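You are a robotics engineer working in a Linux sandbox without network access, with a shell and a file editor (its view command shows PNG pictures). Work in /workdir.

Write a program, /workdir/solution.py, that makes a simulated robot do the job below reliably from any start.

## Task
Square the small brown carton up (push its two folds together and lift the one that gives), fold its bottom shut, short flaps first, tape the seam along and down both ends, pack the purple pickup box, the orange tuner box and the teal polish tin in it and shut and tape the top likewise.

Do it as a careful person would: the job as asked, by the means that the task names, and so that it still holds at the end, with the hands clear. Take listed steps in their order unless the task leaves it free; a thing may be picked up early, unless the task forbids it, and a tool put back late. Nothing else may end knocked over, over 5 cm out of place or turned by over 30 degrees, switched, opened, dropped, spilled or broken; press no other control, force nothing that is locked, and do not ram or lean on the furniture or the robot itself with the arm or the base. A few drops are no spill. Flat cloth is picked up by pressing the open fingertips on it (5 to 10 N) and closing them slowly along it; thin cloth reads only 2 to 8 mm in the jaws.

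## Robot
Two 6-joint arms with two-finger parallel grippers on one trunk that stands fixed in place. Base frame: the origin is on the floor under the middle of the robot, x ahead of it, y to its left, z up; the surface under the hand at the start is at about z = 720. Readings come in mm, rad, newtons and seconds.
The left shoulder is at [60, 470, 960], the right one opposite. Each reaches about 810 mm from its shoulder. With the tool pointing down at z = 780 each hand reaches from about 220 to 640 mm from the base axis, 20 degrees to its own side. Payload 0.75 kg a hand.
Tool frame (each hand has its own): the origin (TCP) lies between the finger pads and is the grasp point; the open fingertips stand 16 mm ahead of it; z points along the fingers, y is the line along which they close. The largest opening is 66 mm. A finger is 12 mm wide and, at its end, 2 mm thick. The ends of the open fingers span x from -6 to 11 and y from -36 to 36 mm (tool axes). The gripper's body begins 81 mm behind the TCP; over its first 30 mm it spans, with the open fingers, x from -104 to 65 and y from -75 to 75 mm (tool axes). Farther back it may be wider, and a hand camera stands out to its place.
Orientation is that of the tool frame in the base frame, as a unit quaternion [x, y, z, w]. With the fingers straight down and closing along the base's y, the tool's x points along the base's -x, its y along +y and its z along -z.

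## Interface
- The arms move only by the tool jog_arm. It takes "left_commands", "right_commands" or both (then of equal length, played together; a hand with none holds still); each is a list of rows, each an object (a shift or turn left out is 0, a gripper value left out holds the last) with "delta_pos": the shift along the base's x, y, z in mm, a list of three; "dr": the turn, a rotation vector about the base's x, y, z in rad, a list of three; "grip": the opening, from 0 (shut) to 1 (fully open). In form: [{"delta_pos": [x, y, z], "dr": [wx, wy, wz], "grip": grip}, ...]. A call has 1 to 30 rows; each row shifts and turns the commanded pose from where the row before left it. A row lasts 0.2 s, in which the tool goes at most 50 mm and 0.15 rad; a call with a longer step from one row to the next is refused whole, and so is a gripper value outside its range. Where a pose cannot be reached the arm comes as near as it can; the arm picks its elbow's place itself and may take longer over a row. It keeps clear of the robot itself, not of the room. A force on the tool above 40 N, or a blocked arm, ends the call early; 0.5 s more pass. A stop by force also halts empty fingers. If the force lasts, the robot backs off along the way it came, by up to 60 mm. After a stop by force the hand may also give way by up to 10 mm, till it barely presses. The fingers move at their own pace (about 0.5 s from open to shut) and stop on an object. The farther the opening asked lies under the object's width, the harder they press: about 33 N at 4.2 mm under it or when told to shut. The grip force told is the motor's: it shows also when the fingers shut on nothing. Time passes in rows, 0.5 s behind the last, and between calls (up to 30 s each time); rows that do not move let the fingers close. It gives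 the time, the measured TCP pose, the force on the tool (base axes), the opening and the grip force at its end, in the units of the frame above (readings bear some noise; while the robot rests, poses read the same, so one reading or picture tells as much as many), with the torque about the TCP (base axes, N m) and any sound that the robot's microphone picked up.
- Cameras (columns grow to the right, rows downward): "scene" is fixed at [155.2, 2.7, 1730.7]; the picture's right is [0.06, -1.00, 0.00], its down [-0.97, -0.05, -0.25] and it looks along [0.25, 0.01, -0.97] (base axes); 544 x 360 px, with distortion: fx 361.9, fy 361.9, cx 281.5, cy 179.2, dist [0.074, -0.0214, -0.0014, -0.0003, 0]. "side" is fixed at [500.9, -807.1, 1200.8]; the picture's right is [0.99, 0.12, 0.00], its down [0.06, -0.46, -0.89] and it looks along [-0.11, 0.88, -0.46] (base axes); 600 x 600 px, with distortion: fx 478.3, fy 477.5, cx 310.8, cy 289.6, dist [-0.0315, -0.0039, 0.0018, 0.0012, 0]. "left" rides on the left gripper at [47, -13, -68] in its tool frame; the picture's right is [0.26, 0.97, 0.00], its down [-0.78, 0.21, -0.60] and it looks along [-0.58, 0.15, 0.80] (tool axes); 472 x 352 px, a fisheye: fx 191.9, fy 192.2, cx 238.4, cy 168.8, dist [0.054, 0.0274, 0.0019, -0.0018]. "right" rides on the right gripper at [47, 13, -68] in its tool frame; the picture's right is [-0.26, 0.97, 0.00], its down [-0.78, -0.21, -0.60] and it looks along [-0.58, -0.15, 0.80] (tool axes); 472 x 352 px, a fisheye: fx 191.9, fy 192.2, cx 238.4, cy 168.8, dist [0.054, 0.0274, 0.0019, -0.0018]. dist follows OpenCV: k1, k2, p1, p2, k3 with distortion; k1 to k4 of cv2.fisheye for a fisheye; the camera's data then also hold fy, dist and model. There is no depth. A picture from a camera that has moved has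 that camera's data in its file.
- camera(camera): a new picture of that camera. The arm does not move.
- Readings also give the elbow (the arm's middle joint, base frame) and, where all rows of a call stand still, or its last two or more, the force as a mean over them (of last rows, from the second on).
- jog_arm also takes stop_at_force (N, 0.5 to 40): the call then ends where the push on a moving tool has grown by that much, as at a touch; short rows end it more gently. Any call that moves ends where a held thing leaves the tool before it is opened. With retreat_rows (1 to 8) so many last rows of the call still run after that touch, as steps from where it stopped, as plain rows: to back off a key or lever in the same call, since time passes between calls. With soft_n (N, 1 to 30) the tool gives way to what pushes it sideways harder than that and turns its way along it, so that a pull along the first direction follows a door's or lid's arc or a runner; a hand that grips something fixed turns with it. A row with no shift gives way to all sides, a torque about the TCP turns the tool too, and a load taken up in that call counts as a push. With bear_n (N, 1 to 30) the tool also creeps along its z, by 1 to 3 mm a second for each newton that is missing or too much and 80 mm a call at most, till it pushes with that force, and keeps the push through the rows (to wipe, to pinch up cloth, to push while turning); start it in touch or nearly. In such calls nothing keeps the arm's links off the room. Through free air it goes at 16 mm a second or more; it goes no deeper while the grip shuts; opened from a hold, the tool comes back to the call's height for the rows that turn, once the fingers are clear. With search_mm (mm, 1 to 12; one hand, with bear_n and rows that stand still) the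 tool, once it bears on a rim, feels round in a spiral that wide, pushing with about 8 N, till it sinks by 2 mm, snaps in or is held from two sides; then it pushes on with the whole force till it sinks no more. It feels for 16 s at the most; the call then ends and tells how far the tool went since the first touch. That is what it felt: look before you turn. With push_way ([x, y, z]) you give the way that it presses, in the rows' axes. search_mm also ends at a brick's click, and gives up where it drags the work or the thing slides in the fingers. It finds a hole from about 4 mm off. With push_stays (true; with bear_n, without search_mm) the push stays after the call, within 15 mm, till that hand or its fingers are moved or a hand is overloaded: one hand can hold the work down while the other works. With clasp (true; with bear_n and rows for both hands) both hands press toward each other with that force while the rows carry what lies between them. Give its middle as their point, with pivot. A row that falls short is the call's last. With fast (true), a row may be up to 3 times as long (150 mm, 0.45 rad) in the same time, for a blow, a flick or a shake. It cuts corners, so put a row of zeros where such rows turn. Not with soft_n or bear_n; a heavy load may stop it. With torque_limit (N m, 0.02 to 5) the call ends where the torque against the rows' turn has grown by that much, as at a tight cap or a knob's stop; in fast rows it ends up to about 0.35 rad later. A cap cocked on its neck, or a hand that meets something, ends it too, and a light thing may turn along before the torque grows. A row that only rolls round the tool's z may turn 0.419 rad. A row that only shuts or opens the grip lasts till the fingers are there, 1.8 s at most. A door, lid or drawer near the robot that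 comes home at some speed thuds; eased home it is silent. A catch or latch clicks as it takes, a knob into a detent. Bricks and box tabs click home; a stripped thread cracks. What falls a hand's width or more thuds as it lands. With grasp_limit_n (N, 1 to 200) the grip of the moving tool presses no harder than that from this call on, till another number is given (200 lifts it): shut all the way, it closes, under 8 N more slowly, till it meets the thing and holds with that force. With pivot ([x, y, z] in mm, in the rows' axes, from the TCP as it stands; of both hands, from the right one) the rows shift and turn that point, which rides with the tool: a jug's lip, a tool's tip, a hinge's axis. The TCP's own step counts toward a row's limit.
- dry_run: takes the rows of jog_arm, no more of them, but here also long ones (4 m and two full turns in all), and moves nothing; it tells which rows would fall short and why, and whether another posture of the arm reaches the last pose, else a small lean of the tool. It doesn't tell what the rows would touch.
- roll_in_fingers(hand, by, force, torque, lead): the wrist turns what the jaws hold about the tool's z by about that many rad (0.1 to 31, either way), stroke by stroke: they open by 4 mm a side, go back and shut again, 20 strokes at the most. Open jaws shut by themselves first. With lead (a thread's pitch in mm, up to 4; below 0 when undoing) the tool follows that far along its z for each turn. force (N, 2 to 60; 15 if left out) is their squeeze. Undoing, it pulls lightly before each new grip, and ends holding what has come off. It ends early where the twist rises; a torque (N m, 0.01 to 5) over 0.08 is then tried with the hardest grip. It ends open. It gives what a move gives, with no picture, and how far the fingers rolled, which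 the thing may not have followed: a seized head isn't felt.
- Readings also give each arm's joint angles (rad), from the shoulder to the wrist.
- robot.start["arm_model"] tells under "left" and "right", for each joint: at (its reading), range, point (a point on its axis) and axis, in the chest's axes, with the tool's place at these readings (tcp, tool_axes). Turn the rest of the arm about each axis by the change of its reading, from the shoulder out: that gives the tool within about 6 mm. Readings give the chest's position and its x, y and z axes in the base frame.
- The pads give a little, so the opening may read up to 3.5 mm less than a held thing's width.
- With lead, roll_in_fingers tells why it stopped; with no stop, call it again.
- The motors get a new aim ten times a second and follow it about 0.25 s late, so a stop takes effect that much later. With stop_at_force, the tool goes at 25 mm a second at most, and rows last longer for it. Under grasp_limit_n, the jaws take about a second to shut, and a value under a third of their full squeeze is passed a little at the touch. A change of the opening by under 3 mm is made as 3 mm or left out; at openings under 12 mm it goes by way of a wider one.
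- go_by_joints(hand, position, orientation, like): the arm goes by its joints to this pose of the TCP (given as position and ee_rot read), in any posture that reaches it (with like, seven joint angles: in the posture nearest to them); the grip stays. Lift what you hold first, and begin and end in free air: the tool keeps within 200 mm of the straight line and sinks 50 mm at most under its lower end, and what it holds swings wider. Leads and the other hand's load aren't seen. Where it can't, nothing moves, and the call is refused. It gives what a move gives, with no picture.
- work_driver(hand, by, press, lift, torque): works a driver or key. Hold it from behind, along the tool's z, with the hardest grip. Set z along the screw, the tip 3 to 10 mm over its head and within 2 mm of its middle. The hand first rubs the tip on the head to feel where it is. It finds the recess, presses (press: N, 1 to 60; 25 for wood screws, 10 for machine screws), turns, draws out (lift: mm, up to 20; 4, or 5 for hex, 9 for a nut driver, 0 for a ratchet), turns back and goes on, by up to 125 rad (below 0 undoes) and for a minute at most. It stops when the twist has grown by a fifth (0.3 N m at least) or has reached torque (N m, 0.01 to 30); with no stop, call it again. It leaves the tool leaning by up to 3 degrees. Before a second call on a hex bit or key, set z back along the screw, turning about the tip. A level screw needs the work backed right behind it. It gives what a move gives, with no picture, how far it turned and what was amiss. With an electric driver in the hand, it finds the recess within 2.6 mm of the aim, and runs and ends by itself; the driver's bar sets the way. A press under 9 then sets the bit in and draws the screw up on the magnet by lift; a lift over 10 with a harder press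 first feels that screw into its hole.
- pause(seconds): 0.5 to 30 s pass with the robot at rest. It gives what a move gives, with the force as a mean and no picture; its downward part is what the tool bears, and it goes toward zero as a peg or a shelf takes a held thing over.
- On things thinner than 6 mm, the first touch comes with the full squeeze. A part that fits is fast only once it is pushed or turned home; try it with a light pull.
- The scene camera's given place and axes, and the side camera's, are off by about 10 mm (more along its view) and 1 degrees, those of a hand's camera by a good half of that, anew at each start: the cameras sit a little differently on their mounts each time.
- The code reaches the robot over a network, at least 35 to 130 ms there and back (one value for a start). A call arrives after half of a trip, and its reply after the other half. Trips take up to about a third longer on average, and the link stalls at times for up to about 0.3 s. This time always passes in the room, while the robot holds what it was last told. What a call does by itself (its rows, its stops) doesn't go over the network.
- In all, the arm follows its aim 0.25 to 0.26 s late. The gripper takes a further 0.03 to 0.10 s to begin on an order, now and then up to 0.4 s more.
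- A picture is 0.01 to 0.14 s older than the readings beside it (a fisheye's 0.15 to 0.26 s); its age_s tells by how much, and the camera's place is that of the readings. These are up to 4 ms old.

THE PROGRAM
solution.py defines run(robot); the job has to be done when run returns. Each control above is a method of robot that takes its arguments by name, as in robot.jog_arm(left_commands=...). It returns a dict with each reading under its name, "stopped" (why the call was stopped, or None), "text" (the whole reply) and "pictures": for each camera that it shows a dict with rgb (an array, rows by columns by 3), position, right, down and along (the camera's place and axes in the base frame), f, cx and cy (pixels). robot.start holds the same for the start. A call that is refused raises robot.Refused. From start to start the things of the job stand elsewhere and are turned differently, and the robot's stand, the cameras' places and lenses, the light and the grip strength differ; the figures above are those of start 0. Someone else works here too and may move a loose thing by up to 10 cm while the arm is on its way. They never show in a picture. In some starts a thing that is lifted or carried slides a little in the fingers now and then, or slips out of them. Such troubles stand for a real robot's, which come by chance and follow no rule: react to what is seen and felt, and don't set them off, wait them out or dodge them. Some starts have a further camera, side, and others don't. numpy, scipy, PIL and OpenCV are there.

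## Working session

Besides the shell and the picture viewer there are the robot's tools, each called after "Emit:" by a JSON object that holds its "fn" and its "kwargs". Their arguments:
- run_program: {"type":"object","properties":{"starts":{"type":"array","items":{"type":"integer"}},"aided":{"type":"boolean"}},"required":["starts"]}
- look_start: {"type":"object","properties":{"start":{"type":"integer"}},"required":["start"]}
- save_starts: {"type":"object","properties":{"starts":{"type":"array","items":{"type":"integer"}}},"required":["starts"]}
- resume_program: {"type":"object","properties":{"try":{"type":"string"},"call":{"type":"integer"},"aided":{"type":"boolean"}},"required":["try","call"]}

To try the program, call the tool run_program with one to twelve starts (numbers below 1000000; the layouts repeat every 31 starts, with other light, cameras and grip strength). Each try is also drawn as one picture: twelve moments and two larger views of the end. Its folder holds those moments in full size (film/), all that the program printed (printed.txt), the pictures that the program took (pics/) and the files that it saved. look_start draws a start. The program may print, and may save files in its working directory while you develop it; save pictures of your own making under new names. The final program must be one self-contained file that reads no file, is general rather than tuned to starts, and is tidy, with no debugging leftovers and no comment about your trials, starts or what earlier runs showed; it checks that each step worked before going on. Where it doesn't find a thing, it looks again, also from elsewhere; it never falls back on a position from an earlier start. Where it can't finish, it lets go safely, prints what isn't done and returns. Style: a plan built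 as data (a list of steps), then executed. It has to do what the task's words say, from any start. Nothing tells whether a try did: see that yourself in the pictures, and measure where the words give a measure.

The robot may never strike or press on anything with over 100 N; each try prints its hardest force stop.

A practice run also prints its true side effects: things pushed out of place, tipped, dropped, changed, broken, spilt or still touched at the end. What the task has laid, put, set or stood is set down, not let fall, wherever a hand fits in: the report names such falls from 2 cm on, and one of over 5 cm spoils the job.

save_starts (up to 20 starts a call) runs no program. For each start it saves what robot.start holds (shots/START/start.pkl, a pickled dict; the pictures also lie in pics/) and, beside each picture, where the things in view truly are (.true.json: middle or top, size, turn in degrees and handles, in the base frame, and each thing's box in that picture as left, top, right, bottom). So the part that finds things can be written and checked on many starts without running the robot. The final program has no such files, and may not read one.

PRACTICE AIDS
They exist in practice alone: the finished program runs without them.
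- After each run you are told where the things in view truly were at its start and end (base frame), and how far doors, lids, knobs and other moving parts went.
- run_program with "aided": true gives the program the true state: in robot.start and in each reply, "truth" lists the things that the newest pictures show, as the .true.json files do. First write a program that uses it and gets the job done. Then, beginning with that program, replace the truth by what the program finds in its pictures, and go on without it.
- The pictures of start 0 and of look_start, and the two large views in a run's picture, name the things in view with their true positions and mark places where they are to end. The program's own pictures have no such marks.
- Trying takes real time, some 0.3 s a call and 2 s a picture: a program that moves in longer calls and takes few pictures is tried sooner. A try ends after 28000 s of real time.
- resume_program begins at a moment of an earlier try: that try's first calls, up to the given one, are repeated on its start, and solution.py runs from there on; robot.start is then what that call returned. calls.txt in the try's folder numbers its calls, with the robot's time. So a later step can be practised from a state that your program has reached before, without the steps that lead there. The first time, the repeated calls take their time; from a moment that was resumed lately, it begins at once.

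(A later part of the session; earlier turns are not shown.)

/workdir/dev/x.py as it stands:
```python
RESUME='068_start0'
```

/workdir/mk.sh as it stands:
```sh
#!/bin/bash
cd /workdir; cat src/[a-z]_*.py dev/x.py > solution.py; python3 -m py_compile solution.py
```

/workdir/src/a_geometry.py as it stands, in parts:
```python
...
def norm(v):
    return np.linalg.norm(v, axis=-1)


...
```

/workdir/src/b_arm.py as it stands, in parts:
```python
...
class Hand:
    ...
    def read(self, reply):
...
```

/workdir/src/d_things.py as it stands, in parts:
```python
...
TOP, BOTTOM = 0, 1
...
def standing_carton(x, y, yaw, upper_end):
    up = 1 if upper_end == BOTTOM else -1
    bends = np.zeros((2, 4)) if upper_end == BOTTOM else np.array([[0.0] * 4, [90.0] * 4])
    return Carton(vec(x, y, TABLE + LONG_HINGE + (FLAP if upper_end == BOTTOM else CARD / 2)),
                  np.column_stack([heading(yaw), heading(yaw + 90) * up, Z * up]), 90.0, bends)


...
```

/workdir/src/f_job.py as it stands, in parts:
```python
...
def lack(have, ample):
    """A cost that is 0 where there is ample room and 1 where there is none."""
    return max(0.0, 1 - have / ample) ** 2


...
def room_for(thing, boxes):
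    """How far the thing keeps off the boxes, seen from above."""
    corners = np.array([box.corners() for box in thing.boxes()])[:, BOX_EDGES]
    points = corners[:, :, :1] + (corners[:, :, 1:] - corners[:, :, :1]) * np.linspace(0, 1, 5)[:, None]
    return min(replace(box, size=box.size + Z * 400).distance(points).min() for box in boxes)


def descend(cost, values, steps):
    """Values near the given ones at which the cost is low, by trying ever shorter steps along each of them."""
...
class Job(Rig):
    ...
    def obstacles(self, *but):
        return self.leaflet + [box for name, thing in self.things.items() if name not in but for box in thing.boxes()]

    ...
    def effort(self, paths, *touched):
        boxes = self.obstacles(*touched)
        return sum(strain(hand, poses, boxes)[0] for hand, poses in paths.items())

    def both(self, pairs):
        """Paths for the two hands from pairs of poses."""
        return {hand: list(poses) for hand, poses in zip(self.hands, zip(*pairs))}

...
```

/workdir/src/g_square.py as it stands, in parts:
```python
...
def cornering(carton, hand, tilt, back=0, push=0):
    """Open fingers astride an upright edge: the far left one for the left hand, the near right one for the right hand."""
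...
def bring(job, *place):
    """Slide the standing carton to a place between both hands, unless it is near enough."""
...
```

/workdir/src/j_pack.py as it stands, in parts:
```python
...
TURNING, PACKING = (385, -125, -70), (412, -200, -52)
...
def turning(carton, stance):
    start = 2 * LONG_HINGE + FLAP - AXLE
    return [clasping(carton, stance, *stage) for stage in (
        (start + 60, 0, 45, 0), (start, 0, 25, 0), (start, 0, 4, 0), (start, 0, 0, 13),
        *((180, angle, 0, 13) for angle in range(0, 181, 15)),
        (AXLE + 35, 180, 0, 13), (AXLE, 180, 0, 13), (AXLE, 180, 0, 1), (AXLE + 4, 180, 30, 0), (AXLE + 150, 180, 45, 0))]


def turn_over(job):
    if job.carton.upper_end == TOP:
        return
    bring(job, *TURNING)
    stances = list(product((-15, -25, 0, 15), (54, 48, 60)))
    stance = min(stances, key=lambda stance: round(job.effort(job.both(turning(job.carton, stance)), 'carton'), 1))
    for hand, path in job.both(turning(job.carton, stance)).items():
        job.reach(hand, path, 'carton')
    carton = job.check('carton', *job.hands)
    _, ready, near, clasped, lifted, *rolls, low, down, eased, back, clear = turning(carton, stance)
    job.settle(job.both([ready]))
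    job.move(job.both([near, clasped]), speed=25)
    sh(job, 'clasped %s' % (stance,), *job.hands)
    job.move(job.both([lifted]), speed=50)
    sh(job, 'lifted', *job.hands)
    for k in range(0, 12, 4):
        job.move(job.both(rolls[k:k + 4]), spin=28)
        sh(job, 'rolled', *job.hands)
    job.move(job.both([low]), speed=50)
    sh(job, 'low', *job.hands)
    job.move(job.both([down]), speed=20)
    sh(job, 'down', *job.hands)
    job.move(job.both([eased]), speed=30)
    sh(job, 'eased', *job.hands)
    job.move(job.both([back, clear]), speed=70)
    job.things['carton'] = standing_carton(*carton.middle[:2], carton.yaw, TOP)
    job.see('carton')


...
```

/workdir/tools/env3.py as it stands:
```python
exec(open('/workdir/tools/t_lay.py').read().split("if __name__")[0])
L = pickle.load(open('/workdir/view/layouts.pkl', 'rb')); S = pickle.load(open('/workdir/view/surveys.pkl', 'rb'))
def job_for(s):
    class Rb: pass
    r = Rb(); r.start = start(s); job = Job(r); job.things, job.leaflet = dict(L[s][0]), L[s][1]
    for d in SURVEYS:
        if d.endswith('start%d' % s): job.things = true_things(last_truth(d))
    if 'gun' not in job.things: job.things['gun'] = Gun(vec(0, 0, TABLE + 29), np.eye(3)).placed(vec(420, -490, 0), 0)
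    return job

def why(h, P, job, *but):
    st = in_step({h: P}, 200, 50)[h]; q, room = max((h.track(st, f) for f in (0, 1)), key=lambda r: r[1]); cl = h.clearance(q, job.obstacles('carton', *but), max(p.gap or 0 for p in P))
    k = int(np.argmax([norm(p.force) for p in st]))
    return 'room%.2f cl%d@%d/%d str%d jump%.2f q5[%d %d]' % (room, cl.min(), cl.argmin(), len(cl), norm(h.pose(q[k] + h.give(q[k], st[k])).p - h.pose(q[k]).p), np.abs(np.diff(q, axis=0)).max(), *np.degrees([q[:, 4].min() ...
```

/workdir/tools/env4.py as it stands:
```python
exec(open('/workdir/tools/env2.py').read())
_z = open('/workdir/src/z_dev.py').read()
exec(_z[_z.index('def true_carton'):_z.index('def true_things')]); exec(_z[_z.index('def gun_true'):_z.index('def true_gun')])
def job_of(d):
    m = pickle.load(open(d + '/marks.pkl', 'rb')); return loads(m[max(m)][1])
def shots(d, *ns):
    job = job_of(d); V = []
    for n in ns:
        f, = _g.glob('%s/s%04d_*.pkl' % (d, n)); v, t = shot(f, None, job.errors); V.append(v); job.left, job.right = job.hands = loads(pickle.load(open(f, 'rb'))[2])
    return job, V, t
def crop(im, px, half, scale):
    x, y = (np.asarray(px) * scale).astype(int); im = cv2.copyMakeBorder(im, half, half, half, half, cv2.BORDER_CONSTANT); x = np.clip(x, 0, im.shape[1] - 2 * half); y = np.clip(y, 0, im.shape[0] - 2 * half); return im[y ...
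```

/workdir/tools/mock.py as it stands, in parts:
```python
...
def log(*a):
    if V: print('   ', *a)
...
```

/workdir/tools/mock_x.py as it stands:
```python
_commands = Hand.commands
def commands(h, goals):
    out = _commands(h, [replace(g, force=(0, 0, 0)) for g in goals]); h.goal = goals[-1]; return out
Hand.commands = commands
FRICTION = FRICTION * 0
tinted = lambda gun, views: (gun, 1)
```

```bash
cd /workdir; cat src/i_tape.py; cat tools/mock.py tools/mockall.sh tools/log.sh; sed -n 1,220p src/d_things.py | grep -n "class \|def \|^[A-Z]" 
```

```text
# ---------------------------------------------------------------------------------------------------------------------
# Taping. The gun runs from the right end to the left one, held from the near side.
# ---------------------------------------------------------------------------------------------------------------------
TAPING = (388, -148, -49)
PITCH, STEEP = 40, 56
ON_TOP, ON_END = 11.5, LONG / 2 + CARD + 12

# Stages of the roller: along the seam, above the flaps, the gun's lean ahead, and the push ahead and down.
READY = [(-190, 50, -10), (-150, 22, -15)]
FIRST_END = [(-140, -56, -15), (-ON_END - 4, -56, -15), (-ON_END, -56, -15, 8), (-ON_END, -20, -15, 8), (-ON_END, 2, -12, 5),
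             (-118, 14, -9, 2), (-110, 20, -6, 1)]
FIRST_HALF = [(-100, ON_TOP, -4, 1, 6), (-60, ON_TOP, 0, 2, 6), (-12, ON_TOP, 0, 2, 6), (-12, ON_TOP, 0, 0, 5)]
SECOND_HALF = [(40, ON_TOP, 10, 2, 6), (70, ON_TOP, 28, 2, 6), (88, ON_TOP, 45, 1, 6), (104, ON_TOP, 53, 1, 5)]
CORNER = [(114, 10, 53, 1, 2), (130, 0, 53, 1), (130, -8, 53, 1)]
SECOND_END = [(ON_END, -8, 54, -3), (ON_END, -8, 54, -8), (ON_END, -35, 54, -8, 1), (ON_END, -62, 48, -8, 1)]
CUT = [(ON_END, -62, 41, -7), (ON_END, -61, 34, -7), (ON_END + 3, -60, 26, -6)]
AWAY = [(160, -50, 25), (160, 60, 20)]


def held_gun(pitch):
    """The gun in the tool's axes, pitched so far toward the fingertips."""
    axes = np.column_stack([vec(cosd(pitch), 0, sind(pitch)), -Y, vec(sind(pitch), 0, -cosd(pitch))])
    return Gun(-axes @ Gun.GRIP, axes)


def twisted(held, R, force, sign=1):
    """The held gun as it prises the jaws apart under its weight and a push of the roller."""
    moment = np.cross(held.point(*Gun.ROLL), R.T @ -Z * held.weight) + np.cross(held.point(*Gun.ROLLER), R.T @ -force)
    angle = sign * np.sign(moment[2]) * np.interp(abs(moment[2]), (0, 300, 600, 1100, 2000), (0, 1.5, 8, 15, 18))
    return held.moved(np.r_[np.zeros(3), held.axes[2] * angle - Y * sign * abs(angle) / 6])


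def rolling(carton, held, along, height, lean, ahead=0, down=0):
    travel = -carton.axes[:, 0]
    u, w = -Z * cosd(lean) - travel * sind(lean), Z * sind(lean) - travel * cosd(lean)
    axes, force = np.column_stack([u, w, np.cross(u, w)]), travel * ahead - Z * down
    gun = twisted(held, axes @ held.axes.T, force)
    return Pose.touching(carton.middle + Z * (LONG_HINGE + CARD / 2 + height) + travel * along, axes @ gun.axes.T,
                         gun.point(*Gun.ROLLER), None, force)


def lifting(gun, pitch, twist):
    """The hand's way down to the handle, and up with it while the roller's end stays on the table."""
    def raised(steep):
        axes = flat @ turn(Y, steep)
        return Pose(gun.point(*Gun.GRIP) + (flat - axes) @ vec(199, 0, -21), axes @ held_gun(min(steep, pitch)).axes.T)

    flat = turn(Z, twist) @ gun.axes
    return [replace(raised(0) + Z * 110, gap=52), *map(raised, (0, 12, 24, 36, 46, STEEP))]


def carrying(low, ready, held, sense):
    """From the gun's home to the carton, keeping it so steep that it does not pivot in the fingers."""
    before, after = (azimuth(pose.R @ held.axes[:, 2]) for pose in (low, ready))
    whole, hub = (after - before) % 360 - 360 * (sense < 0), ready.p - vec(0, 70, 0)
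    start = low + Z * 80
    return [replace(start.turned(Z, whole * share, start.p), p=start.p + (hub - start.p) * (share, share, share ** 0.5))
            for share in np.linspace(0, 1, 7)] + [ready]


def fetching(job, gun, held, twist, sense):
    lift = lifting(gun, 90 - np.degrees(np.arccos(held.axes[2, 0])), twist)
    return lift, carrying(lift[-1], rolling(job.carton, held, *READY[0]), held, sense)


def best_fetch(job, gun):
    """The twist of the hand against the handle, and the sense in which the wrist then rolls."""
    def cost(choice):
        work = [rolling(job.carton, held_gun(PITCH), *stage) for stage in READY + FIRST_END[:1] + CORNER[:1]]
        path = sum(fetching(job, gun, held_gun(PITCH), *choice), []) + work
        room = job.right.track(in_step({job.right: path}, 200, 50)[job.right], False)[1]
        return lack(room, 0.09) + abs(choice[0]) / 30

    return min(product(range(-16, 17, 2), (1, -1)), key=cost)


def holding_down(carton, along, aside, stance, gap):
    """The left hand's way onto the shut flaps, so far along the seam and toward the far side."""
    travel = -carton.axes[:, 0]
    point = carton.middle + Z * (LONG_HINGE + CARD / 2) + travel * along + np.cross(travel, Z) * aside
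    pose = Pose.touching(point, aim(carton.yaw + stance[0], *stance[1:]), TIP_LOW, gap)
    return [pose + Z * (25 if aside else 62), replace(pose, force=-Z * 6), replace(pose, force=-Z * 18)]


def take_gun(job):
    """Lift the handle in a light grip till the gun has its pitch, then hold it fast and bring it to the carton."""
    hand, held, gun = job.right, held_gun(PITCH), job.things['gun']
    twist, sense = best_fetch(job, gun)
    job.reach(hand, sum(fetching(job, gun, held, twist, sense), []), 'gun')
    twist += gun.yaw - job.check('gun', hand).yaw
    (_, grip, *lift), carry = fetching(job, job.things['gun'], held, twist, sense)
    job.settle({hand: grip + Z * 8}, speed=70)
    job.feel(hand, grip + -Z * 5)
    job.move({hand: grip}, speed=20)
    job.grasp(hand, 'gun', 14, 30, 15)
    rg(job, 'grasped %s %s' % (twist, sense))
    del job.things['gun']
    hand.held = held
    job.settle({hand: lift}, speed=60, spin=15)
    rg(job, 'raised')
    job.grasp(hand, 'gun', 14, 30)
    job.move({hand: carry}, spin=30)
    rg(job, 'ready')


def put_gun_back(job):
    hand, travel = job.right, -job.carton.axes[:, 0]
    (above, flat, *lift, raised), carry = fetching(job, job.gun_home, hand.held, *best_fetch(job, job.gun_home))
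    over = carry[-1] + travel * ((hand.goal.point(hand.held.point(*Gun.ROLLER)) - carry[-1].point()) @ travel)
    job.move({hand: [over, *carry[::-1], raised + Z * 10]}, spin=30)
    job.settle({hand: raised + Z * 3}, speed=30)
    rg(job, 'over home')
    job.grip({hand: 0}, grasp_limit_n=15)
    job.move({hand: lift[::-1]}, speed=50, spin=14)
    hand.held = None
    job.settle({hand: flat + Z * 3}, speed=25)
    rg(job, 'down')
    job.let_go(hand, 52)
    job.move({hand: above}, speed=90)
    job.things['gun'] = job.gun_home
    job.see('gun')
    job.see('carton')


def look_at_gun(job, *hands):
    """See how the gun sits in the right hand while it hangs free."""
    hand, views = job.right, job.views(*hands, fixed=['scene'])
    for view in views[1:]:
        view.leave_out(job.carton.faces()[:4].reshape(-1, 3), 2)
    gun, share = tinted(twisted(hand.held, hand.at.R, np.zeros(3)).carried(hand.at), views)
    job.noted('gun', gun, Fit(0, share, 0, 0, 0))
    if share < 0.5:
        raise Trouble('the gun does not sit in the hand as it should')
    hand.held = twisted(gun.within(hand.at), hand.at.R, np.zeros(3), -1)


def hold_down(job, along, aside, stances, gap, stages):
    """Press the left fingers on the flaps, clear of the right hand and the gun at the stages."""
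    left, right = job.hands
    busy = right.track([rolling(job.carton, right.held, *stage) for stage in stages], False)[0]
    boxes = job.obstacles('carton') + [box for q in busy for box in right.boxes(q)]
    stance = min(stances, key=lambda stance: round(strain(left, holding_down(job.carton, along, aside, stance, gap), boxes)[0], 1))
    job.reach(left, holding_down(job.carton, along, aside, stance, gap), 'carton')
    above, *press = holding_down(job.carton if aside else job.check('carton', left), along, aside, stance, gap)
    job.settle({left: above})
    job.move({left: press}, speed=35)
    sh(job, 'held %s' % (stance,), left)
    job.things['carton'] = job.carton.bent(90, 90, 90, 90)


def roll(job, stages, speed=30, move=Job.move):
    for stage in stages:
        move(job, {job.right: rolling(job.carton, job.right.held, *stage)}, speed=speed, spin=14)
        rg(job, stage)


def fetch_gun(job):
    bring(job, *TAPING)
    take_gun(job)


def tape_first_half(job):
    left = job.left
    hold_down(job, 40, 0, [(0, 42), (0, 38), (0, 47)], JAWS, FIRST_HALF[-1:])
    roll(job, READY[1:], 80, Job.settle)
    job.check('carton', left)
    look_at_gun(job, left)
    roll(job, FIRST_END[:1], 60, Job.settle)
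    roll(job, FIRST_END[1:] + FIRST_HALF)
    job.views(left)


def tape_second_half(job):
    left = job.left
    job.release(left)
    job.shift({left: Z * 30 - job.carton.axes[:, 0] * 25}, speed=60)
    job.shift({left: np.cross(Z, job.carton.axes[:, 0]) * 110}, speed=90)
    hold_down(job, 10, 53, product((-45, -55, -35), (54, 48, 60), (-45, 0)), 0, FIRST_HALF[-1:] + SECOND_HALF + CUT[:1])
    roll(job, SECOND_HALF + CORNER)
    look_at_gun(job)
    roll(job, CORNER[-1:], move=Job.settle)
    roll(job, SECOND_END)
    job.views(left)
    job.sounds = ''
    roll(job, CUT)
    log('  heard', job.sounds)
    roll(job, AWAY, 70)
    job.release(left)
    job.shift({left: Z * 60})
    job.park(left)
"""Kinematic smoke test of the whole plan, without vision: mock.py [-v] [-a step] starts..."""
exec(open('/workdir/tools/env3.py').read())
import traceback
V = '-v' in sys.argv
FIRST, LAST = int(os.environ.get('A', 1)), int(os.environ.get('B', 99))
_b, _t = standing_carton(*WORK, BOTTOM), standing_carton(*WORK, TOP)
STATES = {3: _b.sheared(76), 4: _b.bent(0, 60, 0, 60), 5: _b.bent(52, 87, 52, 87).moved([8, 5, -8]), 9: standing_carton(*TAPING, BOTTOM).bent(90, 90, 90, 90), 10: standing_carton(*TURNING, TOP), 13: _t, 15: _t.bent(52, 87, 52, 87)}
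def log(*a):
    if V: print('   ', *a)
def sh(job, tag='', *h): log(tag)
rg = ri = sh
class Mock:
    class Refused(Exception): pass
    def __init__(s, r):
        s.start = r; s.H = {n: Hand(n) for n in ('left', 'right')}; s.t = 0; s.n = 0; s.worst = (99, ''); s.what = ''
        for h in s.H.values(): h.read(r); h.cmd = h.pose(h.joints)
    def line(s): return [f.lineno for f in traceback.extract_stack() if re.search('/src/[g-y]', f.filename)][-1:].__repr__()
    def reply(s):
        s.n += 1; o = {'text': '', 'stopped': None, 'clock': s.t}
        for n, h in s.H.items(): o.update({n + '_position': h.cmd.p, n + '_ee_rot': Rotation.from_matrix(h.cmd.R).as_quat(), n + '_joint angles': np.insert(h.joints, 2, 0), n + '_ft_force': np.zeros(3), n + '_opening': h.gap})
        return o
    def jog_arm(s, **k):
        rows = {n: k[n + '_commands'] for n in s.H if n + '_commands' in k}
        for i in range(len(next(iter(rows.values())))):
            s.t += 0.2
            for n in rows:
                h, row = s.H[n], rows[n][i]; assert norm(vec(*row['delta_pos'])) <= 50 and norm(vec(*row['dr'])) <= 0.15 and len(rows[n]) <= 30
                h.cmd = Pose(h.cmd.p + row['delta_pos'], rotation(np.degrees(row['dr'])) @ h.cmd.R); q = h.joints_near(h.cmd, h.joints)
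                bad = norm(h.pose(q).p - h.cmd.p) > 1 or (q < LOWEST).any() or (q > HIGHEST).any()
                if bad or np.abs(q - h.joints).max() > 0.9: s.faults.add((s.what, n, 'LIMIT' if bad else 'jump', s.line()))
                h.joints = q; h.gap = row.get('grip', h.gap / JAWS) * JAWS
        s.t += 0.6; return s.reply()
    def pause(s, seconds): s.t += seconds; return s.reply()
    def go_by_joints(s, hand, position, orientation, like):
        h = s.H[hand]; h.joints = np.delete(like, 2); h.cmd = h.pose(h.joints); s.t += 3; return s.reply()
_move = Rig.move
def move(job, goals, speed=150, spin=35, **o):
    rows = in_step({h: [h.goal, *(p if isinstance(p, list) else [p])] for h, p in goals.items()}, 150, 35); q = {h: h.joints for h in job.hands}; M = job.robot
    for i in range(len(next(iter(rows.values())))):
        for h in rows: q[h] = h.joints_near(rows[h][i], q[h])
        for h in rows:
            gap = rows[h][i].gap if rows[h][i].gap is not None else h.gap
            for k, boxes in (('plate', []), ('hands', job.other(h).boxes(q[job.other(h)])[2:]), ('things', job.obstacles('carton', 'board', *getattr(job, 'exempt', ())))):
                c = h.clearance(q[h][None], boxes, gap)[0]
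                if c < 3: key = (M.what, h.name[0], k, M.line()); M.near[key] = min(M.near.get(key, 9), int(c)); break
    return _move(job, goals, speed, spin, **o)
Rig.move = move
Job.views = lambda job, *h, **k: []
def look(job, name, views, guesses=(), *a, **k):
    if guesses: job.things[name] = guesses[0]
    return True
Job.look = look
def touch(job, hand, way, expected, *a, **k): job.shift({hand: way * expected}); hand.halt(); return True
Job.touch = touch
def grasp(job, hand, what, least, most, force=200): job.grip({hand: (least + most) / 2}); hand.holds = what
Job.grasp = grasp
if os.path.exists('/workdir/tools/mock_x.py'): exec(open('/workdir/tools/mock_x.py').read())
for s in [int(a) for a in sys.argv[1:] if a.isdigit()] or range(31):
    job = job_for(s); job.robot = M = Mock(job.robot.start); M.faults = set(); M.near = {}; job.gun_home = job.things['gun']; t0 = time.time(); ts = []
    try:
        job.park()
        if FIRST > 1: job.things['carton'] = STATES[FIRST]
        for what, do, *a in PLAN[FIRST:LAST]:
            M.what = str(PLAN.index((what, do, *a))); log('==', what); do(job, *a); ts.append(int(M.t))
    except Trouble as e: print(s, 'TROUBLE', what, e, [(f.name, f.lineno) for f in traceback.extract_tb(e.__traceback__)[1:4]])
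    print(s, '|', ts[-1:],  *sorted(M.faults, key=str), *['%s:%d' % (' '.join(k), v) for k, v in M.near.items()])
#!/bin/bash
cd /workdir; (python3 tools/mock.py $V $(seq 0 15) > /tmp/a.txt 2>&1 & python3 tools/mock.py $V $(seq 16 30) > /tmp/b.txt 2>&1; wait); cat /tmp/a.txt /tmp/b.txt
#!/bin/bash
# logs of the newest run (all starts); optional: first step to show
cd /workdir; N=$(ls runs | tail -1 | cut -d_ -f1)
for R in runs/${N}_*; do echo "# $R"; if [ -n "$1" ]; then sed -n "/ == $1 /,\$p" $R/log.txt; grep -q " == $1 " $R/log.txt || tail -3 $R/log.txt; else cat $R/log.txt; fi | cut -c1-${2:-260}; done
6:LONG, SHORT, FLAP, CARD = 210.0, 140.0, 70.0, 3.5
7:LONG_HINGE, SHORT_HINGE = 50.5, 47.0
8:TOP, BOTTOM = 0, 1
9:FRONT, RIGHT, BACK, LEFT = range(4)
13:class Thing:
19:    def yaw(self):
22:    def moved(self, by):
26:    def placed(self, place, yaw):
29:    def point(self, *local):
32:    def within(self, pose):
36:    def carried(self, pose):
39:    def holding(self, grip, moved):
46:class Block(Thing):
51:    def boxes(self):
54:    def paint(self):
60:    def outline(self, eye):
69:class Tin(Block):
70:    def paint(self):
73:    def outline(self, eye):
78:class Gun(Thing):
83:    def moved(self, by):
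90:    def boxes(self):
94:    def bodies(self):
101:    def paint(self):
104:    def outline(self, eye):
112:class Carton(Thing):
120:    def slant(self):
124:    def upper_end(self):
128:    def lying(self):
132:    def flat(self):
136:    def spread(self):
139:    def moved(self, by):
149:    def at(self, along, across, height=0):
153:    def faces(self):
169:    def hinge(self, wall, end=None):
175:    def sheared(self, shear):
178:    def bent(self, *bends):
181:    def boxes(self):
185:    def paint(self):
188:    def outline(self, eye):
195:def flat_carton():
199:def standing_carton(x, y, yaw, upper_end):
206:def order_board():
210:def goods():
211:    def on_board(kind, size, colour):
218:def outline_of(things, eye):
```

```bash
cd /workdir; python3 - <<'E'
import re
p='src/j_pack.py'; t=open(p).read()
old=t[t.index("def turn_over(job):"):t.index("    for hand, path in job.both(turning(job.carton, stance)).items():")]
new='''def turn_over(job):
    def stance_for(carton):
        return min(((round(job.effort(job.both(turning(carton, stance)), 'carton'), 1), stance)
                    for stance in product((-15, -25, 0, 15), (54, 48, 60))), key=lambda found: found[0])

    def site_cost(place):
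        carton = standing_carton(*place, BOTTOM)
        return (job.effort(job.both(turning(carton, (-15, 54))), 'carton') + lack(room_for(carton, job.obstacles('carton')), 36)
                + norm(np.subtract(place, TURNING) / (400, 400, 100)))

    if job.carton.upper_end == TOP:
        return
    least, place = descend(site_cost, TURNING, (24, 24, 8))
    log('  turning at', place, '%.2f' % least)
    bring(job, *place)
    stance = stance_for(job.carton)[1]
'''
t=t.replace(old,new); open(p,'w').write(t)
E
time V=-v A=9 B=10 tools/mockall.sh | grep -v "^ *\(lifted\|rolled\|low\|down\|eased\|near\|shoved\|==\)" | paste -sd' ' | sed 's/ \+/ /g; s/\(|[^t]*\) turning/\1\n/g' | head -60
```

```text
 turning at [ 385. -125. -70.] 0.00 clasped (-15, 54) 0 | [86]
 at [ 385. -125. -70.] 1.08 clasped (-15, 48) 1 | [85]
 at [385. -83. -70.] 0.12 clasped (-15, 54) 2 | [86]
 at [ 379. -161. -66.] 0.97 clasped (-15, 48) 3 | [84]
 at [379. -59. -70.] 0.17 clasped (-15, 54) 4 | [87]
 at [ 373. -125. -62.] 0.67 clasped (-15, 48) 5 | [84]
 at [379. -59. -70.] 0.17 clasped (-15, 54) 6 | [88]
 at [385. -47. -66.] 0.44 clasped (-15, 54) 7 | [87]
 at [361. -77. -64.] 0.18 clasped (-15, 54) 8 | [87]
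 at [ 397. -125. -70.] 0.07 clasped (-15, 54) 9 | [86]
 at [367. -59. -66.] 0.19 clasped (-15, 54) 10 | [87]
 at [379. -59. -68.] 0.20 clasped (-15, 54) 11 | [87]
 at [ 391. -125. -64.] 0.82 clasped (15, 48) 12 | [85]
 at [361. -77. -64.] 0.18 clasped (-15, 54) 13 | [87]
 at [ 433. -125. -70.] 0.52 clasped (-15, 54) 14 | [86]
 at [373. -95. -62.] 0.28 clasped (-15, 54) 15 | [87]
 at [367. -29. -64.] 0.50 clasped (-15, 54) 16 | [88]
 at [ 385. -125. -70.] 0.58 clasped (0, 48) 17 | [84]
 at [373. -83. -68.] 0.11 clasped (-15, 54) 18 | [86]
 at [367. -17. -64.] 0.51 clasped (-15, 54) 19 | [86]
 at [379. -59. -70.] 0.17 clasped (-15, 54) 20 | [87]
 at [ 355. -149. -74.] 0.11 clasped (-15, 54) 21 | [85]
 at [379. -59. -70.] 0.17 clasped (-15, 54) 22 | [87]
 at [ 337. -113. -70.] 0.22 clasped (-15, 54) 23 | [85]
 at [ 367. -101. -64.] 0.15 clasped (-15, 54) 24 | [87]
 at [361. -71. -66.] 0.16 clasped (-15, 54) 25 | [87]
 at [ 379. -137. -70.] 0.04 clasped (-15, 54) 26 | [86]
 at [367. -77. -68.] 0.14 clasped (-15, 54) 27 | [87]
 at [ 373. -107. -62.] 0.30 clasped (-15, 54) 28 | [87]
 at [367. -83. -64.] 0.21 clasped (-15, 54) 29 | [87]
 at [ 445. -101. -78.] 0.22 clasped (-15, 54) 30 | [86] ('9', 'left', 'LIMIT', '[206]') ('9', 'left', 'LIMIT', '[208]') ('9', 'left', 'LIMIT', '[209]')
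real	1m4.904s
user	2m6.080s
sys	0m0.156s
```

```bash
cd /workdir; python3 - <<'E'
p='src/j_pack.py'; t=open(p).read()
old="""        return (job.effort(job.both(turning(carton, (-15, 54))), 'carton') + lack(room_for(carton, job.obstacles('carton')), 36)
                + norm(np.subtract(place, TURNING) / (400, 400, 100)))
"""
new="""        return (job.effort(job.both(turning(carton, (-15, 54))), 'carton') + lack(room_for(carton, job.obstacles('carton')), 36)
                + job.effort({hand: [cornering(carton, hand, 52, 45)] for hand in job.hands}, 'carton')
                + norm(np.subtract(place, TURNING) / (400, 400, 100)))
"""
assert old in t; open(p,'w').write(t.replace(old,new))
E
A=9 B=10 python3 tools/mock.py 30 1 3; echo "RESUME='071_start0'" > dev/x.py; ./mk.sh
```

```text
30 | [84]
1 | [85]
3 | [84]
```

Emit:
{"fn": "resume_program", "kwargs": {"try": "071_start0", "call": 346, "aided": true}}

```text
start 0: the program ran to its end; ended at 829 s after 88 calls; force stops 0; side effects: none; picture: runs/072_start0/film.png
truly, at the start (base frame, mm): small brown carton middle [357.0, -93.0, 722.0], turned -82.0 degrees; purple pickup box middle [366.0, 298.0, 749.0], turned 46.0 degrees; small brown carton inside top [313.0, -99.0, 793.0], turned -82.0 degrees; orange tuner box middle [431.0, 228.0, 751.0], turned 39.0 degrees; teal polish tin middle [496.0, 158.0, 754.0], turned 43.0 degrees; small brown carton left wall middle [352.0, -58.0, 728.0], turned to 2.0 degrees (shut 90.0, open 0.0); order board middle [431.0, 228.0, 724.0], turned 43.0 degrees; small brown carton left bottom flap middle [270.0, -70.0, 728.0], turned to 0.0 degrees (shut 90.0, open 0.0); small brown carton front bottom flap middle [271.0, -105.0, 722.0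], turned to 0.0 degrees (shut 90.0, open 0.0); small brown carton left top flap middle [433.0, -46.0, 728.0], turned to 0.0 degrees (shut 90.0, open 0.0); small brown carton front top flap middle [442.0, -80.0, 722.0], turned to 0.0 degrees (shut 90.0, open 0.0); small brown carton back wall middle [377.0, -231.0, 731.0], turned to 178.0 degrees (shut 90.0, open 0.0); small brown carton back bottom flap middle [291.0, -243.0, 731.0], turned to 0.0 degrees (shut 90.0, open 0.0); small brown carton back top flap middle [462.0, -219.0, 731.0], turned to 0.0 degrees (shut 90.0, open 0.0); small brown carton right wall middle [382.0, -266.0, 724.0], turned to 2.0 degrees (shut 90.0, open 0.0); small brown carton right bottom flap middle [300.0, -278.0, 724.0], turned to -0.0 degrees (shut 90.0, open 0.0)
truly, at the end (base frame, mm): small brown carton middle [359.0, -243.0, 772.0], turned 126.0 degrees; purple pickup box middle [296.0, 8.0, 740.0], turned 51.0 degrees; small brown carton inside top [417.0, -201.0, 728.0], turned 126.0 degrees; orange tuner box middle [431.0, 228.0, 751.0], turned 39.0 degrees; teal polish tin middle [496.0, 158.0, 754.0], turned 43.0 degrees; small brown carton right wall middle [353.0, -112.0, 772.0], turned to 87.3 degrees (shut 90.0, open 0.0); small brown carton right top flap middle [352.0, -112.0, 855.0], turned to 0.0 degrees (shut 90.0, open 0.0); small brown carton right bottom flap middle [375.0, -140.0, 726.0], turned to 89.9 degrees (shut 90.0, open 0.0); small brown carton back wall middle [471.0, -154.0, 772.0], turned to 92.7 degrees (shut 90.0, open 0.0); small brown carton back top flap middle [471.0, -154.0, 859.0], turned to 0.3 degrees (shut 90.0, open 0.0); small brown carton back bottom flap middle [442.0, -175.0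, 722.0], turned to 90.2 degrees (shut 90.0, open 0.0); order board middle [431.0, 228.0, 724.0], turned 43.0 degrees; small brown carton front bottom flap middle [388.0, -222.0, 722.0], turned to 90.2 degrees (shut 90.0, open 0.0); small brown carton front top flap middle [359.0, -243.0, 859.0], turned to 0.8 degrees (shut 90.0, open 0.0); small brown carton left bottom flap middle [455.0, -257.0, 726.0], turned to 89.9 degrees (shut 90.0, open 0.0); small brown carton left wall middle [477.0, -285.0, 772.0], turned to 87.3 degrees (shut 90.0, open 0.0)
truly, parts that move: small brown carton left wall turns from 90 (shut) to 0 (open) degrees: 2 at the start, 2 to 89.6 on the way, 87.3 at the end; small brown carton left bottom flap turns from 90 (shut) to 0 (open) degrees: 0 at the start, 0 to 90.1 on the way, 89.9 at the end; small brown carton front bottom flap turns from 90 (shut) to 0 (open) degrees: 0 at the start, 0 to 90.3 on the way, 90.2 at the end; small brown carton left top flap turns from 90 (shut) to 0 (open) degrees: 0 at the start, 0 to 0 on the way, 0 at the end; small brown carton front top flap turns from 90 (shut) to 0 (open) degrees: 0 at the start, 0 to 1.5 on the way, 0.8 at the end; small brown carton back wall turns from 90 (shut) to 0 (open) degrees: 178 at the start, 90.4 to 178 on the way, 92.7 at the end; small brown carton back bottom flap turns from 90 (shut) to 0 (open) degrees: 0 at the start, 0 to 90.4 on the way, 90.2 at the end; small brown carton back top flap turns from 90 (shut) to 0 (open) degrees: 0 at the start, -0.6 to 0.3 on the way, 0.3 at the end
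```

```bash
cd /workdir; tools/log.sh 9
```

```text
# runs/072_start0
346 == 9 turn the carton over t655
346  turning at [385 -125 -70] 0.00
350  look carton m0.58 n130 err [-1 -2 0] th2 [-1 -4 0 -1] C[387 -142 841] d-49 th87
354 near l e[0 1 1] f[-1 3 0] o40 r e[1 1 0] f[-2 -1 2] o39 C[387 -142 841] d-49 th87
355 shoved l e[-4 -3 2] f[-4 5 2] o40 r e[1 -1 4] f[2 -2 -3] o39 C[383 -125 843] d-69 th87
361  look carton m0.56 n169 err [0 -2 0] th2 [90 -4 91 89] C[381 -126 841] d-69 th87 B[0 90 0 0]
368  look carton m0.65 n239 err [0 -1 0] th1 [-1 -4 0 -1] C[381 -126 841] d-69 th87
372 clasped (-15, 54) l e[5 3 -3] f[-8 19 1] o0 r e[1 -3 3] f[9 -15 -2] o40 C[378 -125 842] d-67 th87
373 lifted l e[5 3 -10] f[-6 15 -4] o0 r e[4 -3 4] f[9 -14 -1] o40 C[380 -125 900] d-67 tip6 th87
374 rolled l e[6 2 -6] f[-5 15 -4] o0 r e[4 -4 2] f[2 -15 0] o40 C[383 -125 898] d109 tip31 th87
375 rolled l e[4 0 -3] f[-4 11 -2] o0 r e[6 -4 2] f[5 -13 -2] o40 C[382 -128 893] d112 tip30 th87
376 rolled l e[4 0 -2] f[-6 14 -2] o0 r e[5 -6 2] f[9 -16 -2] o40 C[393 -124 894] d-73 tip3 th87
377 low l e[4 1 0] f[-5 14 2] o0 r e[2 -4 4] f[4 -15 2] o40 C[391 -124 811] d-73 tip3 th87
378 down l e[3 1 0] f[-5 14 2] o0 r e[3 -3 4] f[2 -13 2] o40 C[391 -123 777] d-73 tip2 th87
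379 eased l e[1 5 -5] f[0 0 2] o0 r e[1 0 2] f[-1 0 0] o40 C[388 -119 772] d-72 th87
384  look carton m0.62 n214 err [0 -1 0] th0 [0 -1 1 1] C[388 -119 772] d-72 th87
384 == 10 pack the purple box t745
390  look carton m0.61 n202 err [-1 -1 0] th0 [-1 -1 1 1] C[388 -119 772] d-72 th87
394 near l e[3 2 3] f[-4 5 2] o40 r e[2 -2 -4] f[-3 -3 2] o40 C[390 -118 772] d-72 th87
395 shoved l e[5 4 1] f[1 5 1] o40 r e[4 -6 -5] f[-1 -7 0] o40 C[417 -197 773] d-53 th87
403  look carton m0.59 n230 err [-1 -1 0] th0 [0 0 0 2] C[414 -197 772] d-55 th86
405  look purple m0.74 n54 err [4 1 -1]
405  spot [295 10 50] (180, 0, 0) 0.00 0.13
408  look purple m0.78 n30 err [3 1 -1]
410  look purple m0.66 n91 err [3 0 -1]
414 astride l e[-4 1 1] f[0 -1 2] o65 in [0 2 12] C [-431 251] z [729.0, 769.0] tilt 0 dy2 C[414 -197] d-54 
415 held l e[-3 1 0] f[1 -1 5] o55 in [0 -1 12] C [-433 251] z [729.0, 769.0] tilt 0 dy2 C[414 -197] d-54 
418 low l e[1 -1 0] f[-2 3 -2] o54 in [1 0 13] C [-237 24] z [728.0, 771.0] tilt 1 dy1 C[414 -197] d-54 
420 down l e[0 0 0] f[-1 1 0] o54 in [1 0 14] C [-237 24] z [720.0, 761.0] tilt 1 dy2 C[414 -197] d-54 
421 open l e[1 -1 0] f[1 -2 0] o66 in [1 -1 14] C [-237 24] z [720.0, 760.0] tilt 0 dy2 C[414 -197] d-54 
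426  look purple m0.72 n35 err [1 0 0]
429  look purple m0.70 n4 err [3 -4 0]
429 FAILED Trouble('the purple box has moved') [('pack', 2102), ('pick', 2017), ('check', 1267)] 
434  l e[2 1 6] f[1 0 0] r e[-6 -2 -11] f[0 0 2] C[414 -197 772] d-54 th87
```

View /workdir/runs/072_start0/film.png

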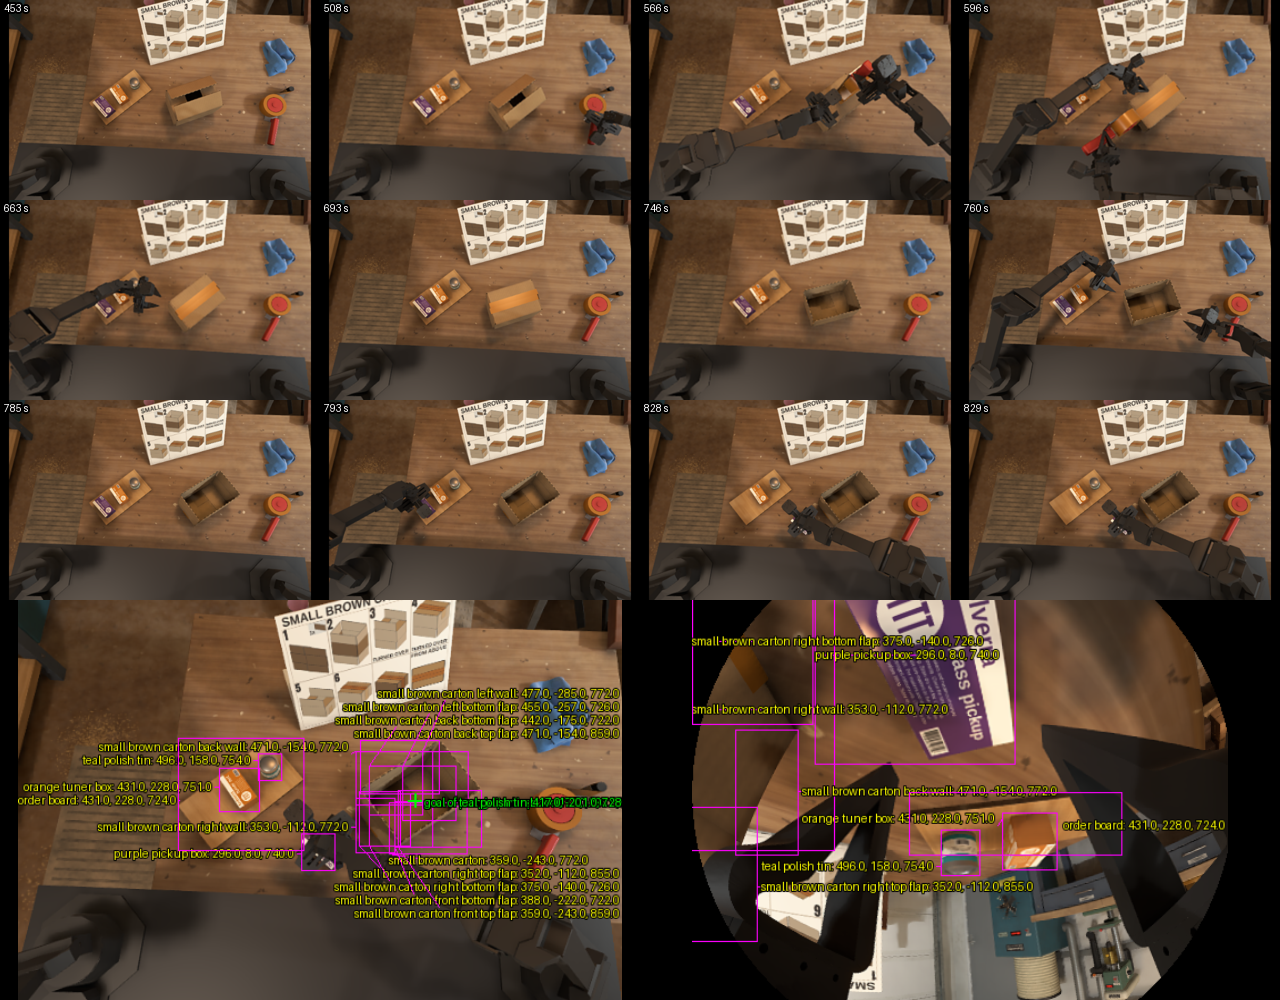

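```bash
cd /workdir; cat src/e_sight.py; cat tools/show.py; ls runs/072_start0 | tail -20
```

```text
# ---------------------------------------------------------------------------------------------------------------------
# Looking: pictures, finding things in them, and the calibration of cameras and joints
# ---------------------------------------------------------------------------------------------------------------------
def mounted(view, zero_error, mount_error):
    """Where a hand's camera truly was, given the errors of the joints' zeros and of its mount."""
    told, true = view.hand.pose(view.told), view.hand.pose(view.told + zero_error)
    camera = view.given.moved(np.r_[told.R @ mount_error[:3], told.R @ mount_error[3:]])
    return camera.moved(np.r_[true.p - told.p, turn_between(told.R, true.R)], told.p)


def view_of(picture, name, hands, error):
    view = View(picture)
    view.name, view.hand = name, next((hand for hand in hands if hand.name == name), None)
    if view.hand:
        view.told = view.hand.joints - view.hand.zero_error
        view.camera = mounted(view, view.hand.zero_error, view.hand.mount_error)
    else:
        view.camera = view.given.moved(error)
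    for hand in hands:
        elbow, wrist, tcp, forearm, _, tool = hand.links(hand.joints)
        parts = gripper_parts(hand.gap, hand.side)
        for part in parts[:3] if hand is view.hand else parts:
            view.leave_out(tcp + part @ tool.T, 7 if hand is view.hand else 2)
        if hand is not view.hand:
            cube = CORNERS @ forearm.T * 36
            for a, b in ((hand.shoulder, elbow), (elbow, wrist), (wrist, tcp - tool[:, 2] * 150)):
                view.leave_out(np.concatenate([a + cube, b + cube]), 2)
    return view


def refine(things, views, spread=(12, 12, 4), blurs=(4, 3, 2, 1.5, 1, 0.8, 0.7), start=None, others=()):
    """The things moved onto their edges in the views, and how well they match there. Others may hide them."""
    count = len(spread) * len(things)
    screens = [box.corners()[BOX_FACES] for other in others for box in other.boxes()]

    def moved(values):
        return [thing.moved(by) for thing, by in zip(things, values[:count].reshape(len(things), -1))]

    def model(values):
        shown, result = moved(values), []
        for view, by in zip(views, values[count:].reshape(-1, 6)):
            outline = outline_of(shown, view.camera.place)
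            result.append((view, view.camera.moved(by), Outline(outline.edges, np.concatenate([outline.faces, *screens]))))
        return result

    wobbles = [vec(2, 2, 2, 0.4, 0.4, 0.4) * bool(view.hand and len(views) > 1) for view in views]
    spreads = np.concatenate([np.tile(spread, len(things)), *wobbles])
    result = fit(model, np.zeros(len(spreads)), spreads, blurs, None if start is None else np.r_[start, np.zeros(6 * len(views))])
    return moved(result.values), result


def sweep(thing, views, radius, yaws, count=4):
    """The few places near a thing's own that lay its outline best on edges in views from afar, with their scores."""
    dx, dy = np.meshgrid(*[np.arange(-radius, radius + 1, 3.0)] * 2)
    scores = np.zeros((len(yaws), *dx.shape))
    for view in views:
        slopes = [cv2.Sobel(view.marks, -1, *order, scale=0.2) for order in ((1, 0), (0, 1))]
        layers = []
        for angle in np.arange(0, 180, 22.5):
            size = norm(slopes[0] * cosd(angle) + slopes[1] * sind(angle)).astype(np.float32)
            size = size ** 2 / (size ** 2 + 0.07 ** 2)
            layers.append((cv2.GaussianBlur(size, (0, 0), 0.8) - cv2.GaussianBlur(size, (0, 0), 5)) * view.usable)
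        for score, yaw in zip(scores, yaws):
            outline = thing.moved([0, 0, yaw]).outline(view.camera.place)
            which, share, pixels, normals = outline.pieces(view, view.camera, 9, everywhere=True)
            points = outline.points(which, share)
            steps = [(view.camera.pixel(points + way * 40) - view.camera.pixel(points - way * 40)) / 80 for way in (X, Y)]
            for pixel, normal, a, b in zip(pixels, normals, *steps):
                layer = layers[round(azimuth(normal) / 22.5) % 8]
                score += sample(layer, pixel + dx[..., None] * a + dy[..., None] * b)
    found = []
    for _ in range(count):
        k, row, column = np.unravel_index(scores.argmax(), scores.shape)
        found.append((scores[k, row, column], thing.moved([dx[row, column], dy[row, column], yaws[k]])))
        scores[max(k - 2, 0):k + 3, max(row - 3, 0):row + 4, max(column - 3, 0):column + 4] = -np.inf
    return found


def tinted(gun, views):
    """The held gun moved till its silhouette covers the strong colours in the views, and how much of it does."""
    def moved(by):
        return gun.moved([*by[:3], 0, *by[3:]])

    def cover(by):
        sums, bodies = np.zeros(2), moved(by).bodies()
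        for view, tint in zip(views, tints):
            mask = np.zeros(tint.shape[:2], np.uint8)
            for body in bodies:
                hull = cv2.convexHull(np.round(view.camera.pixel(body) * 16).astype(np.int32))
                cv2.fillConvexPoly(mask, hull, 255, cv2.LINE_AA, 4)
            sums += mask.ravel().astype(np.float32) @ tint.reshape(-1, 2) / 255
        return sums

    def cost(by):
        vivid, area = cover(by)
        return 8 * norm(by / vec(8, 4, 4, 8, 2)) ** 2 + area - 2 * vivid

    tints = []
    for view in views:
        strength = view.redness + view.yellowness
        vivid = above(strength, np.percentile(strength[view.usable > 0], 80) + 0.25, 0.3)
        tints.append(np.dstack([vivid * view.usable, view.usable]).astype(np.float32))
    _, by = minimise(cost, (0, 12), (0, 8), (0, 8), (0, 5, -5, 10, -10, 15), (0, 3))
    vivid, area = cover(by)
    return moved(by), vivid / (area + 200)


def slot_depth(carton, view):
    """How much darker the flat carton is where the slots between its upper flaps should be."""
    along, out = np.meshgrid(np.arange(-14, 15, 2.0), np.r_[-112:-58:4, 60:114:4])
    points = carton.at(-1, 1) + along[..., None] * carton.axes[:, 0] + out[..., None] * carton.axes[:, 2]
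    pixels = view.camera.pixel(points)
    tones = sample(view.tone, pixels)[(sample(view.usable, pixels) > 0.99).all(1)]
    return np.median(tones) - tones.mean(0).min() if len(tones) else 0.0


def spot(thing, view, around, radius):
    """Find a thing that lies on the table by its colours and then its edges, or None."""
    top = TABLE + 8 if isinstance(thing, Carton) else thing.middle[2] + thing.size[2] / 2
    plain = len(thing.paint()) == 1
    yaws = [0] if isinstance(thing, Tin) else range(0, 180 if plain else 360, 4 if plain else 6)
    peaks = locate(view, thing.paint(), top, around, radius, yaws, 4.0 if plain and len(yaws) > 1 else 2.5)
    score, yaw, place = max(peaks)
    if isinstance(thing, Carton):
        guesses = [max(thing.placed(place, yaw), thing.placed(place, yaw + 180), key=lambda c: slot_depth(c, view))]
    else:
        rival = max((peak for peak in peaks if abs(wrap(peak[1] - yaw)) > 90), default=(0,))
        guesses = [thing.placed(place, yaw)] + ([thing.placed(rival[2], rival[1])] if rival[0] > 0.7 * score else [])
    (found,), result = max((refine([guess], [view]) for guess in guesses), key=lambda found: found[1].score)
    return found if score > 0.3 and result.match > 0.3 else None


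def find_leaflet(view):
    """A leaning wall that stands for the leaflet, set on the edge of its white face that is nearest to the robot."""
    white = cv2.morphologyEx((view.colours()['white'] * view.usable > 0.7).astype(np.uint8), cv2.MORPH_CLOSE, np.ones((5, 5)))
    _, labels, stats, _ = cv2.connectedComponentsWithStats(white)
    points = view.camera.on_level(np.argwhere(labels > 0)[:, ::-1], TABLE)
    inside = (points[:, 0] > 480) & (points[:, 0] < 1100) & (np.abs(points[:, 1]) < 650)
    parts = labels[labels > 0]
    if inside.sum() < 300:
        return []
    hull = cv2.convexHull(points[inside & (parts == np.bincount(parts[inside]).argmax()), :2].astype(np.float32))[:, 0]
    hull = cv2.approxPolyDP(hull, 8, True)[:, 0]
    a, b = max(zip(hull, np.roll(hull, -1, 0)), key=lambda side: side[0][1] - side[1][1])
    axes = turn(Z, azimuth(a - b) - 90) @ turn(Y, 20)
    return [Box(at_height((a + b) / 2, TABLE) + axes @ vec(50, 0, 140), axes, vec(100, max(norm(a - b), 420) + 30, 300))]


def align(view, things):
    """How the view's camera has to be moved to see the things where they are taken to be, or None."""
    outline = outline_of(things, view.camera.place)

    def model(by):
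        return [(view, view.given.moved(by), outline)]

    spread, step = ([16] * 3 + [4] * 3, 3) if view.hand else ([14] * 3 + [1.5] * 3, 1)
    tries = np.concatenate([np.zeros((1, 3)), CORNERS, np.eye(3) * 2, np.eye(3) * -2]) * step
    rough = max((fit(model, np.zeros(6), spread, (7, 6, 5, 4, 3, 2, 1.5), np.r_[0, 0, 0, angles]) for angles in tries),
                key=lambda result: result.score)
    fine = fit(model, np.zeros(6), spread, (2, 1.5, 1, 1), rough.values)
    return fine.values if fine.match > 0.42 and fine.count > 50 else None


def bundle(things, starts, hands, blurs, loose=(30, 30, 3)):
    """Fit the things, the cameras and the joints' zeros together, from how each view is taken to lie off.

    Sets the hands' errors and the views' cameras; a view that fits ill with the rest is left out."""
    wobble, first = [1.5, 1.5, 1.5, 0.3, 0.3, 0.3], 24 + 3 * len(things)

    def parts(values):
        arms = {hand: (np.radians(part[:6]), part[6:]) for hand, part in zip(hands, values[:24].reshape(2, 12))}
        moved = [thing.moved(by) for thing, by in zip(things, values[24:first].reshape(-1, 3))]
        return moved, arms, dict(zip(starts, values[first:].reshape(-1, 6)))

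    def model(values):
        moved, arms, offs = parts(values)
        outline = outline_of(moved, None)
        return [(view, (mounted(view, *arms[view.hand]) if view.hand else view.given).moved(by), outline)
                for view, by in offs.items()]

    while True:
        spread = np.concatenate([[1.5, 1.5, 1.5, 4, 1.5, 3, 4, 4, 7, 0.6, 0.6, 0.6] * 2, list(loose) * len(things),
                                 *(wobble if view.hand else [10, 10, 10, 1, 1, 1] for view in starts)])
        start = np.concatenate([*(np.r_[np.degrees(hand.zero_error), hand.mount_error] for hand in hands),
                                np.zeros(3 * len(things)), *starts.values()])
        moved, arms, offs = parts(fit(model, np.zeros(len(spread)), spread, blurs, start).values)
        odd = {view: norm(by / wobble) for view, by in offs.items() if view.hand}
        if max(odd.values(), default=0) < 4.5:
            break
        del starts[max(odd, key=odd.get)]
    for hand in hands:
        hand.zero_error, hand.mount_error = arms[hand]
    return moved, offs


def calibrate(things, views, hands, loose=(30, 30, 3)):
    """Make all views agree, first on the first thing alone. Gives the things and how each view of use lay off."""
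    starts = {view: align(view, things[:1]) for view in views}
    (lead,), offs = bundle(things[:1], {v: by for v, by in starts.items() if by is not None}, hands, (1, 1.5, 1.5, 1, 1), loose)
    before = views[0].camera
    for view in views:
        view.camera = mounted(view, view.hand.zero_error, view.hand.mount_error) if view.hand else view.given
        view.camera = view.camera.moved(offs.get(view, np.zeros(6)))
    others = [thing.placed(views[0].camera.on_level(before.pixel(thing.middle), thing.middle[2]), thing.yaw) for thing in things[1:]]
    if loose[0]:
        others, _ = refine(others, views, blurs=(6, 5, 4, 3, 2, 1.5))
    else:
        others = things[1:]
    starts = {view: offs.get(view, np.zeros(6)) for view in views if view.hand or view in offs}
    return bundle([lead, *others], starts, hands, (3, 2, 1.5, 1, 1, 0.8), loose)
exec(open('/workdir/tools/env4.py').read())
d = sys.argv[1]; ims = []
for n in map(int, sys.argv[2:]):
    job, (v,), t = shots(d, n); c = true_carton(t); s = 1 if v.hand else 3.2 if v.name == 'scene' else 2
    ims.append(label(crop(cv2.resize(v.rgb, None, fx=s, fy=s, interpolation=cv2.INTER_CUBIC), v.camera.centre if v.hand else v.camera.pixel(c.middle + Z * 30), 220, s), n))
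sheet(ims, 4)
s0383_scene.pkl
s0384_side.pkl
s0389_scene.pkl
s0390_side.pkl
s0402_scene.pkl
s0403_side.pkl
s0404_scene.pkl
s0405_side.pkl
s0407_scene.pkl
s0408_side.pkl
s0410_left.pkl
s0425_scene.pkl
s0426_side.pkl
s0428_scene.pkl
s0429_side.pkl
s0431_scene.pkl
s0432_side.pkl
s0433_left.pkl
s0434_right.pkl
solution.py
```

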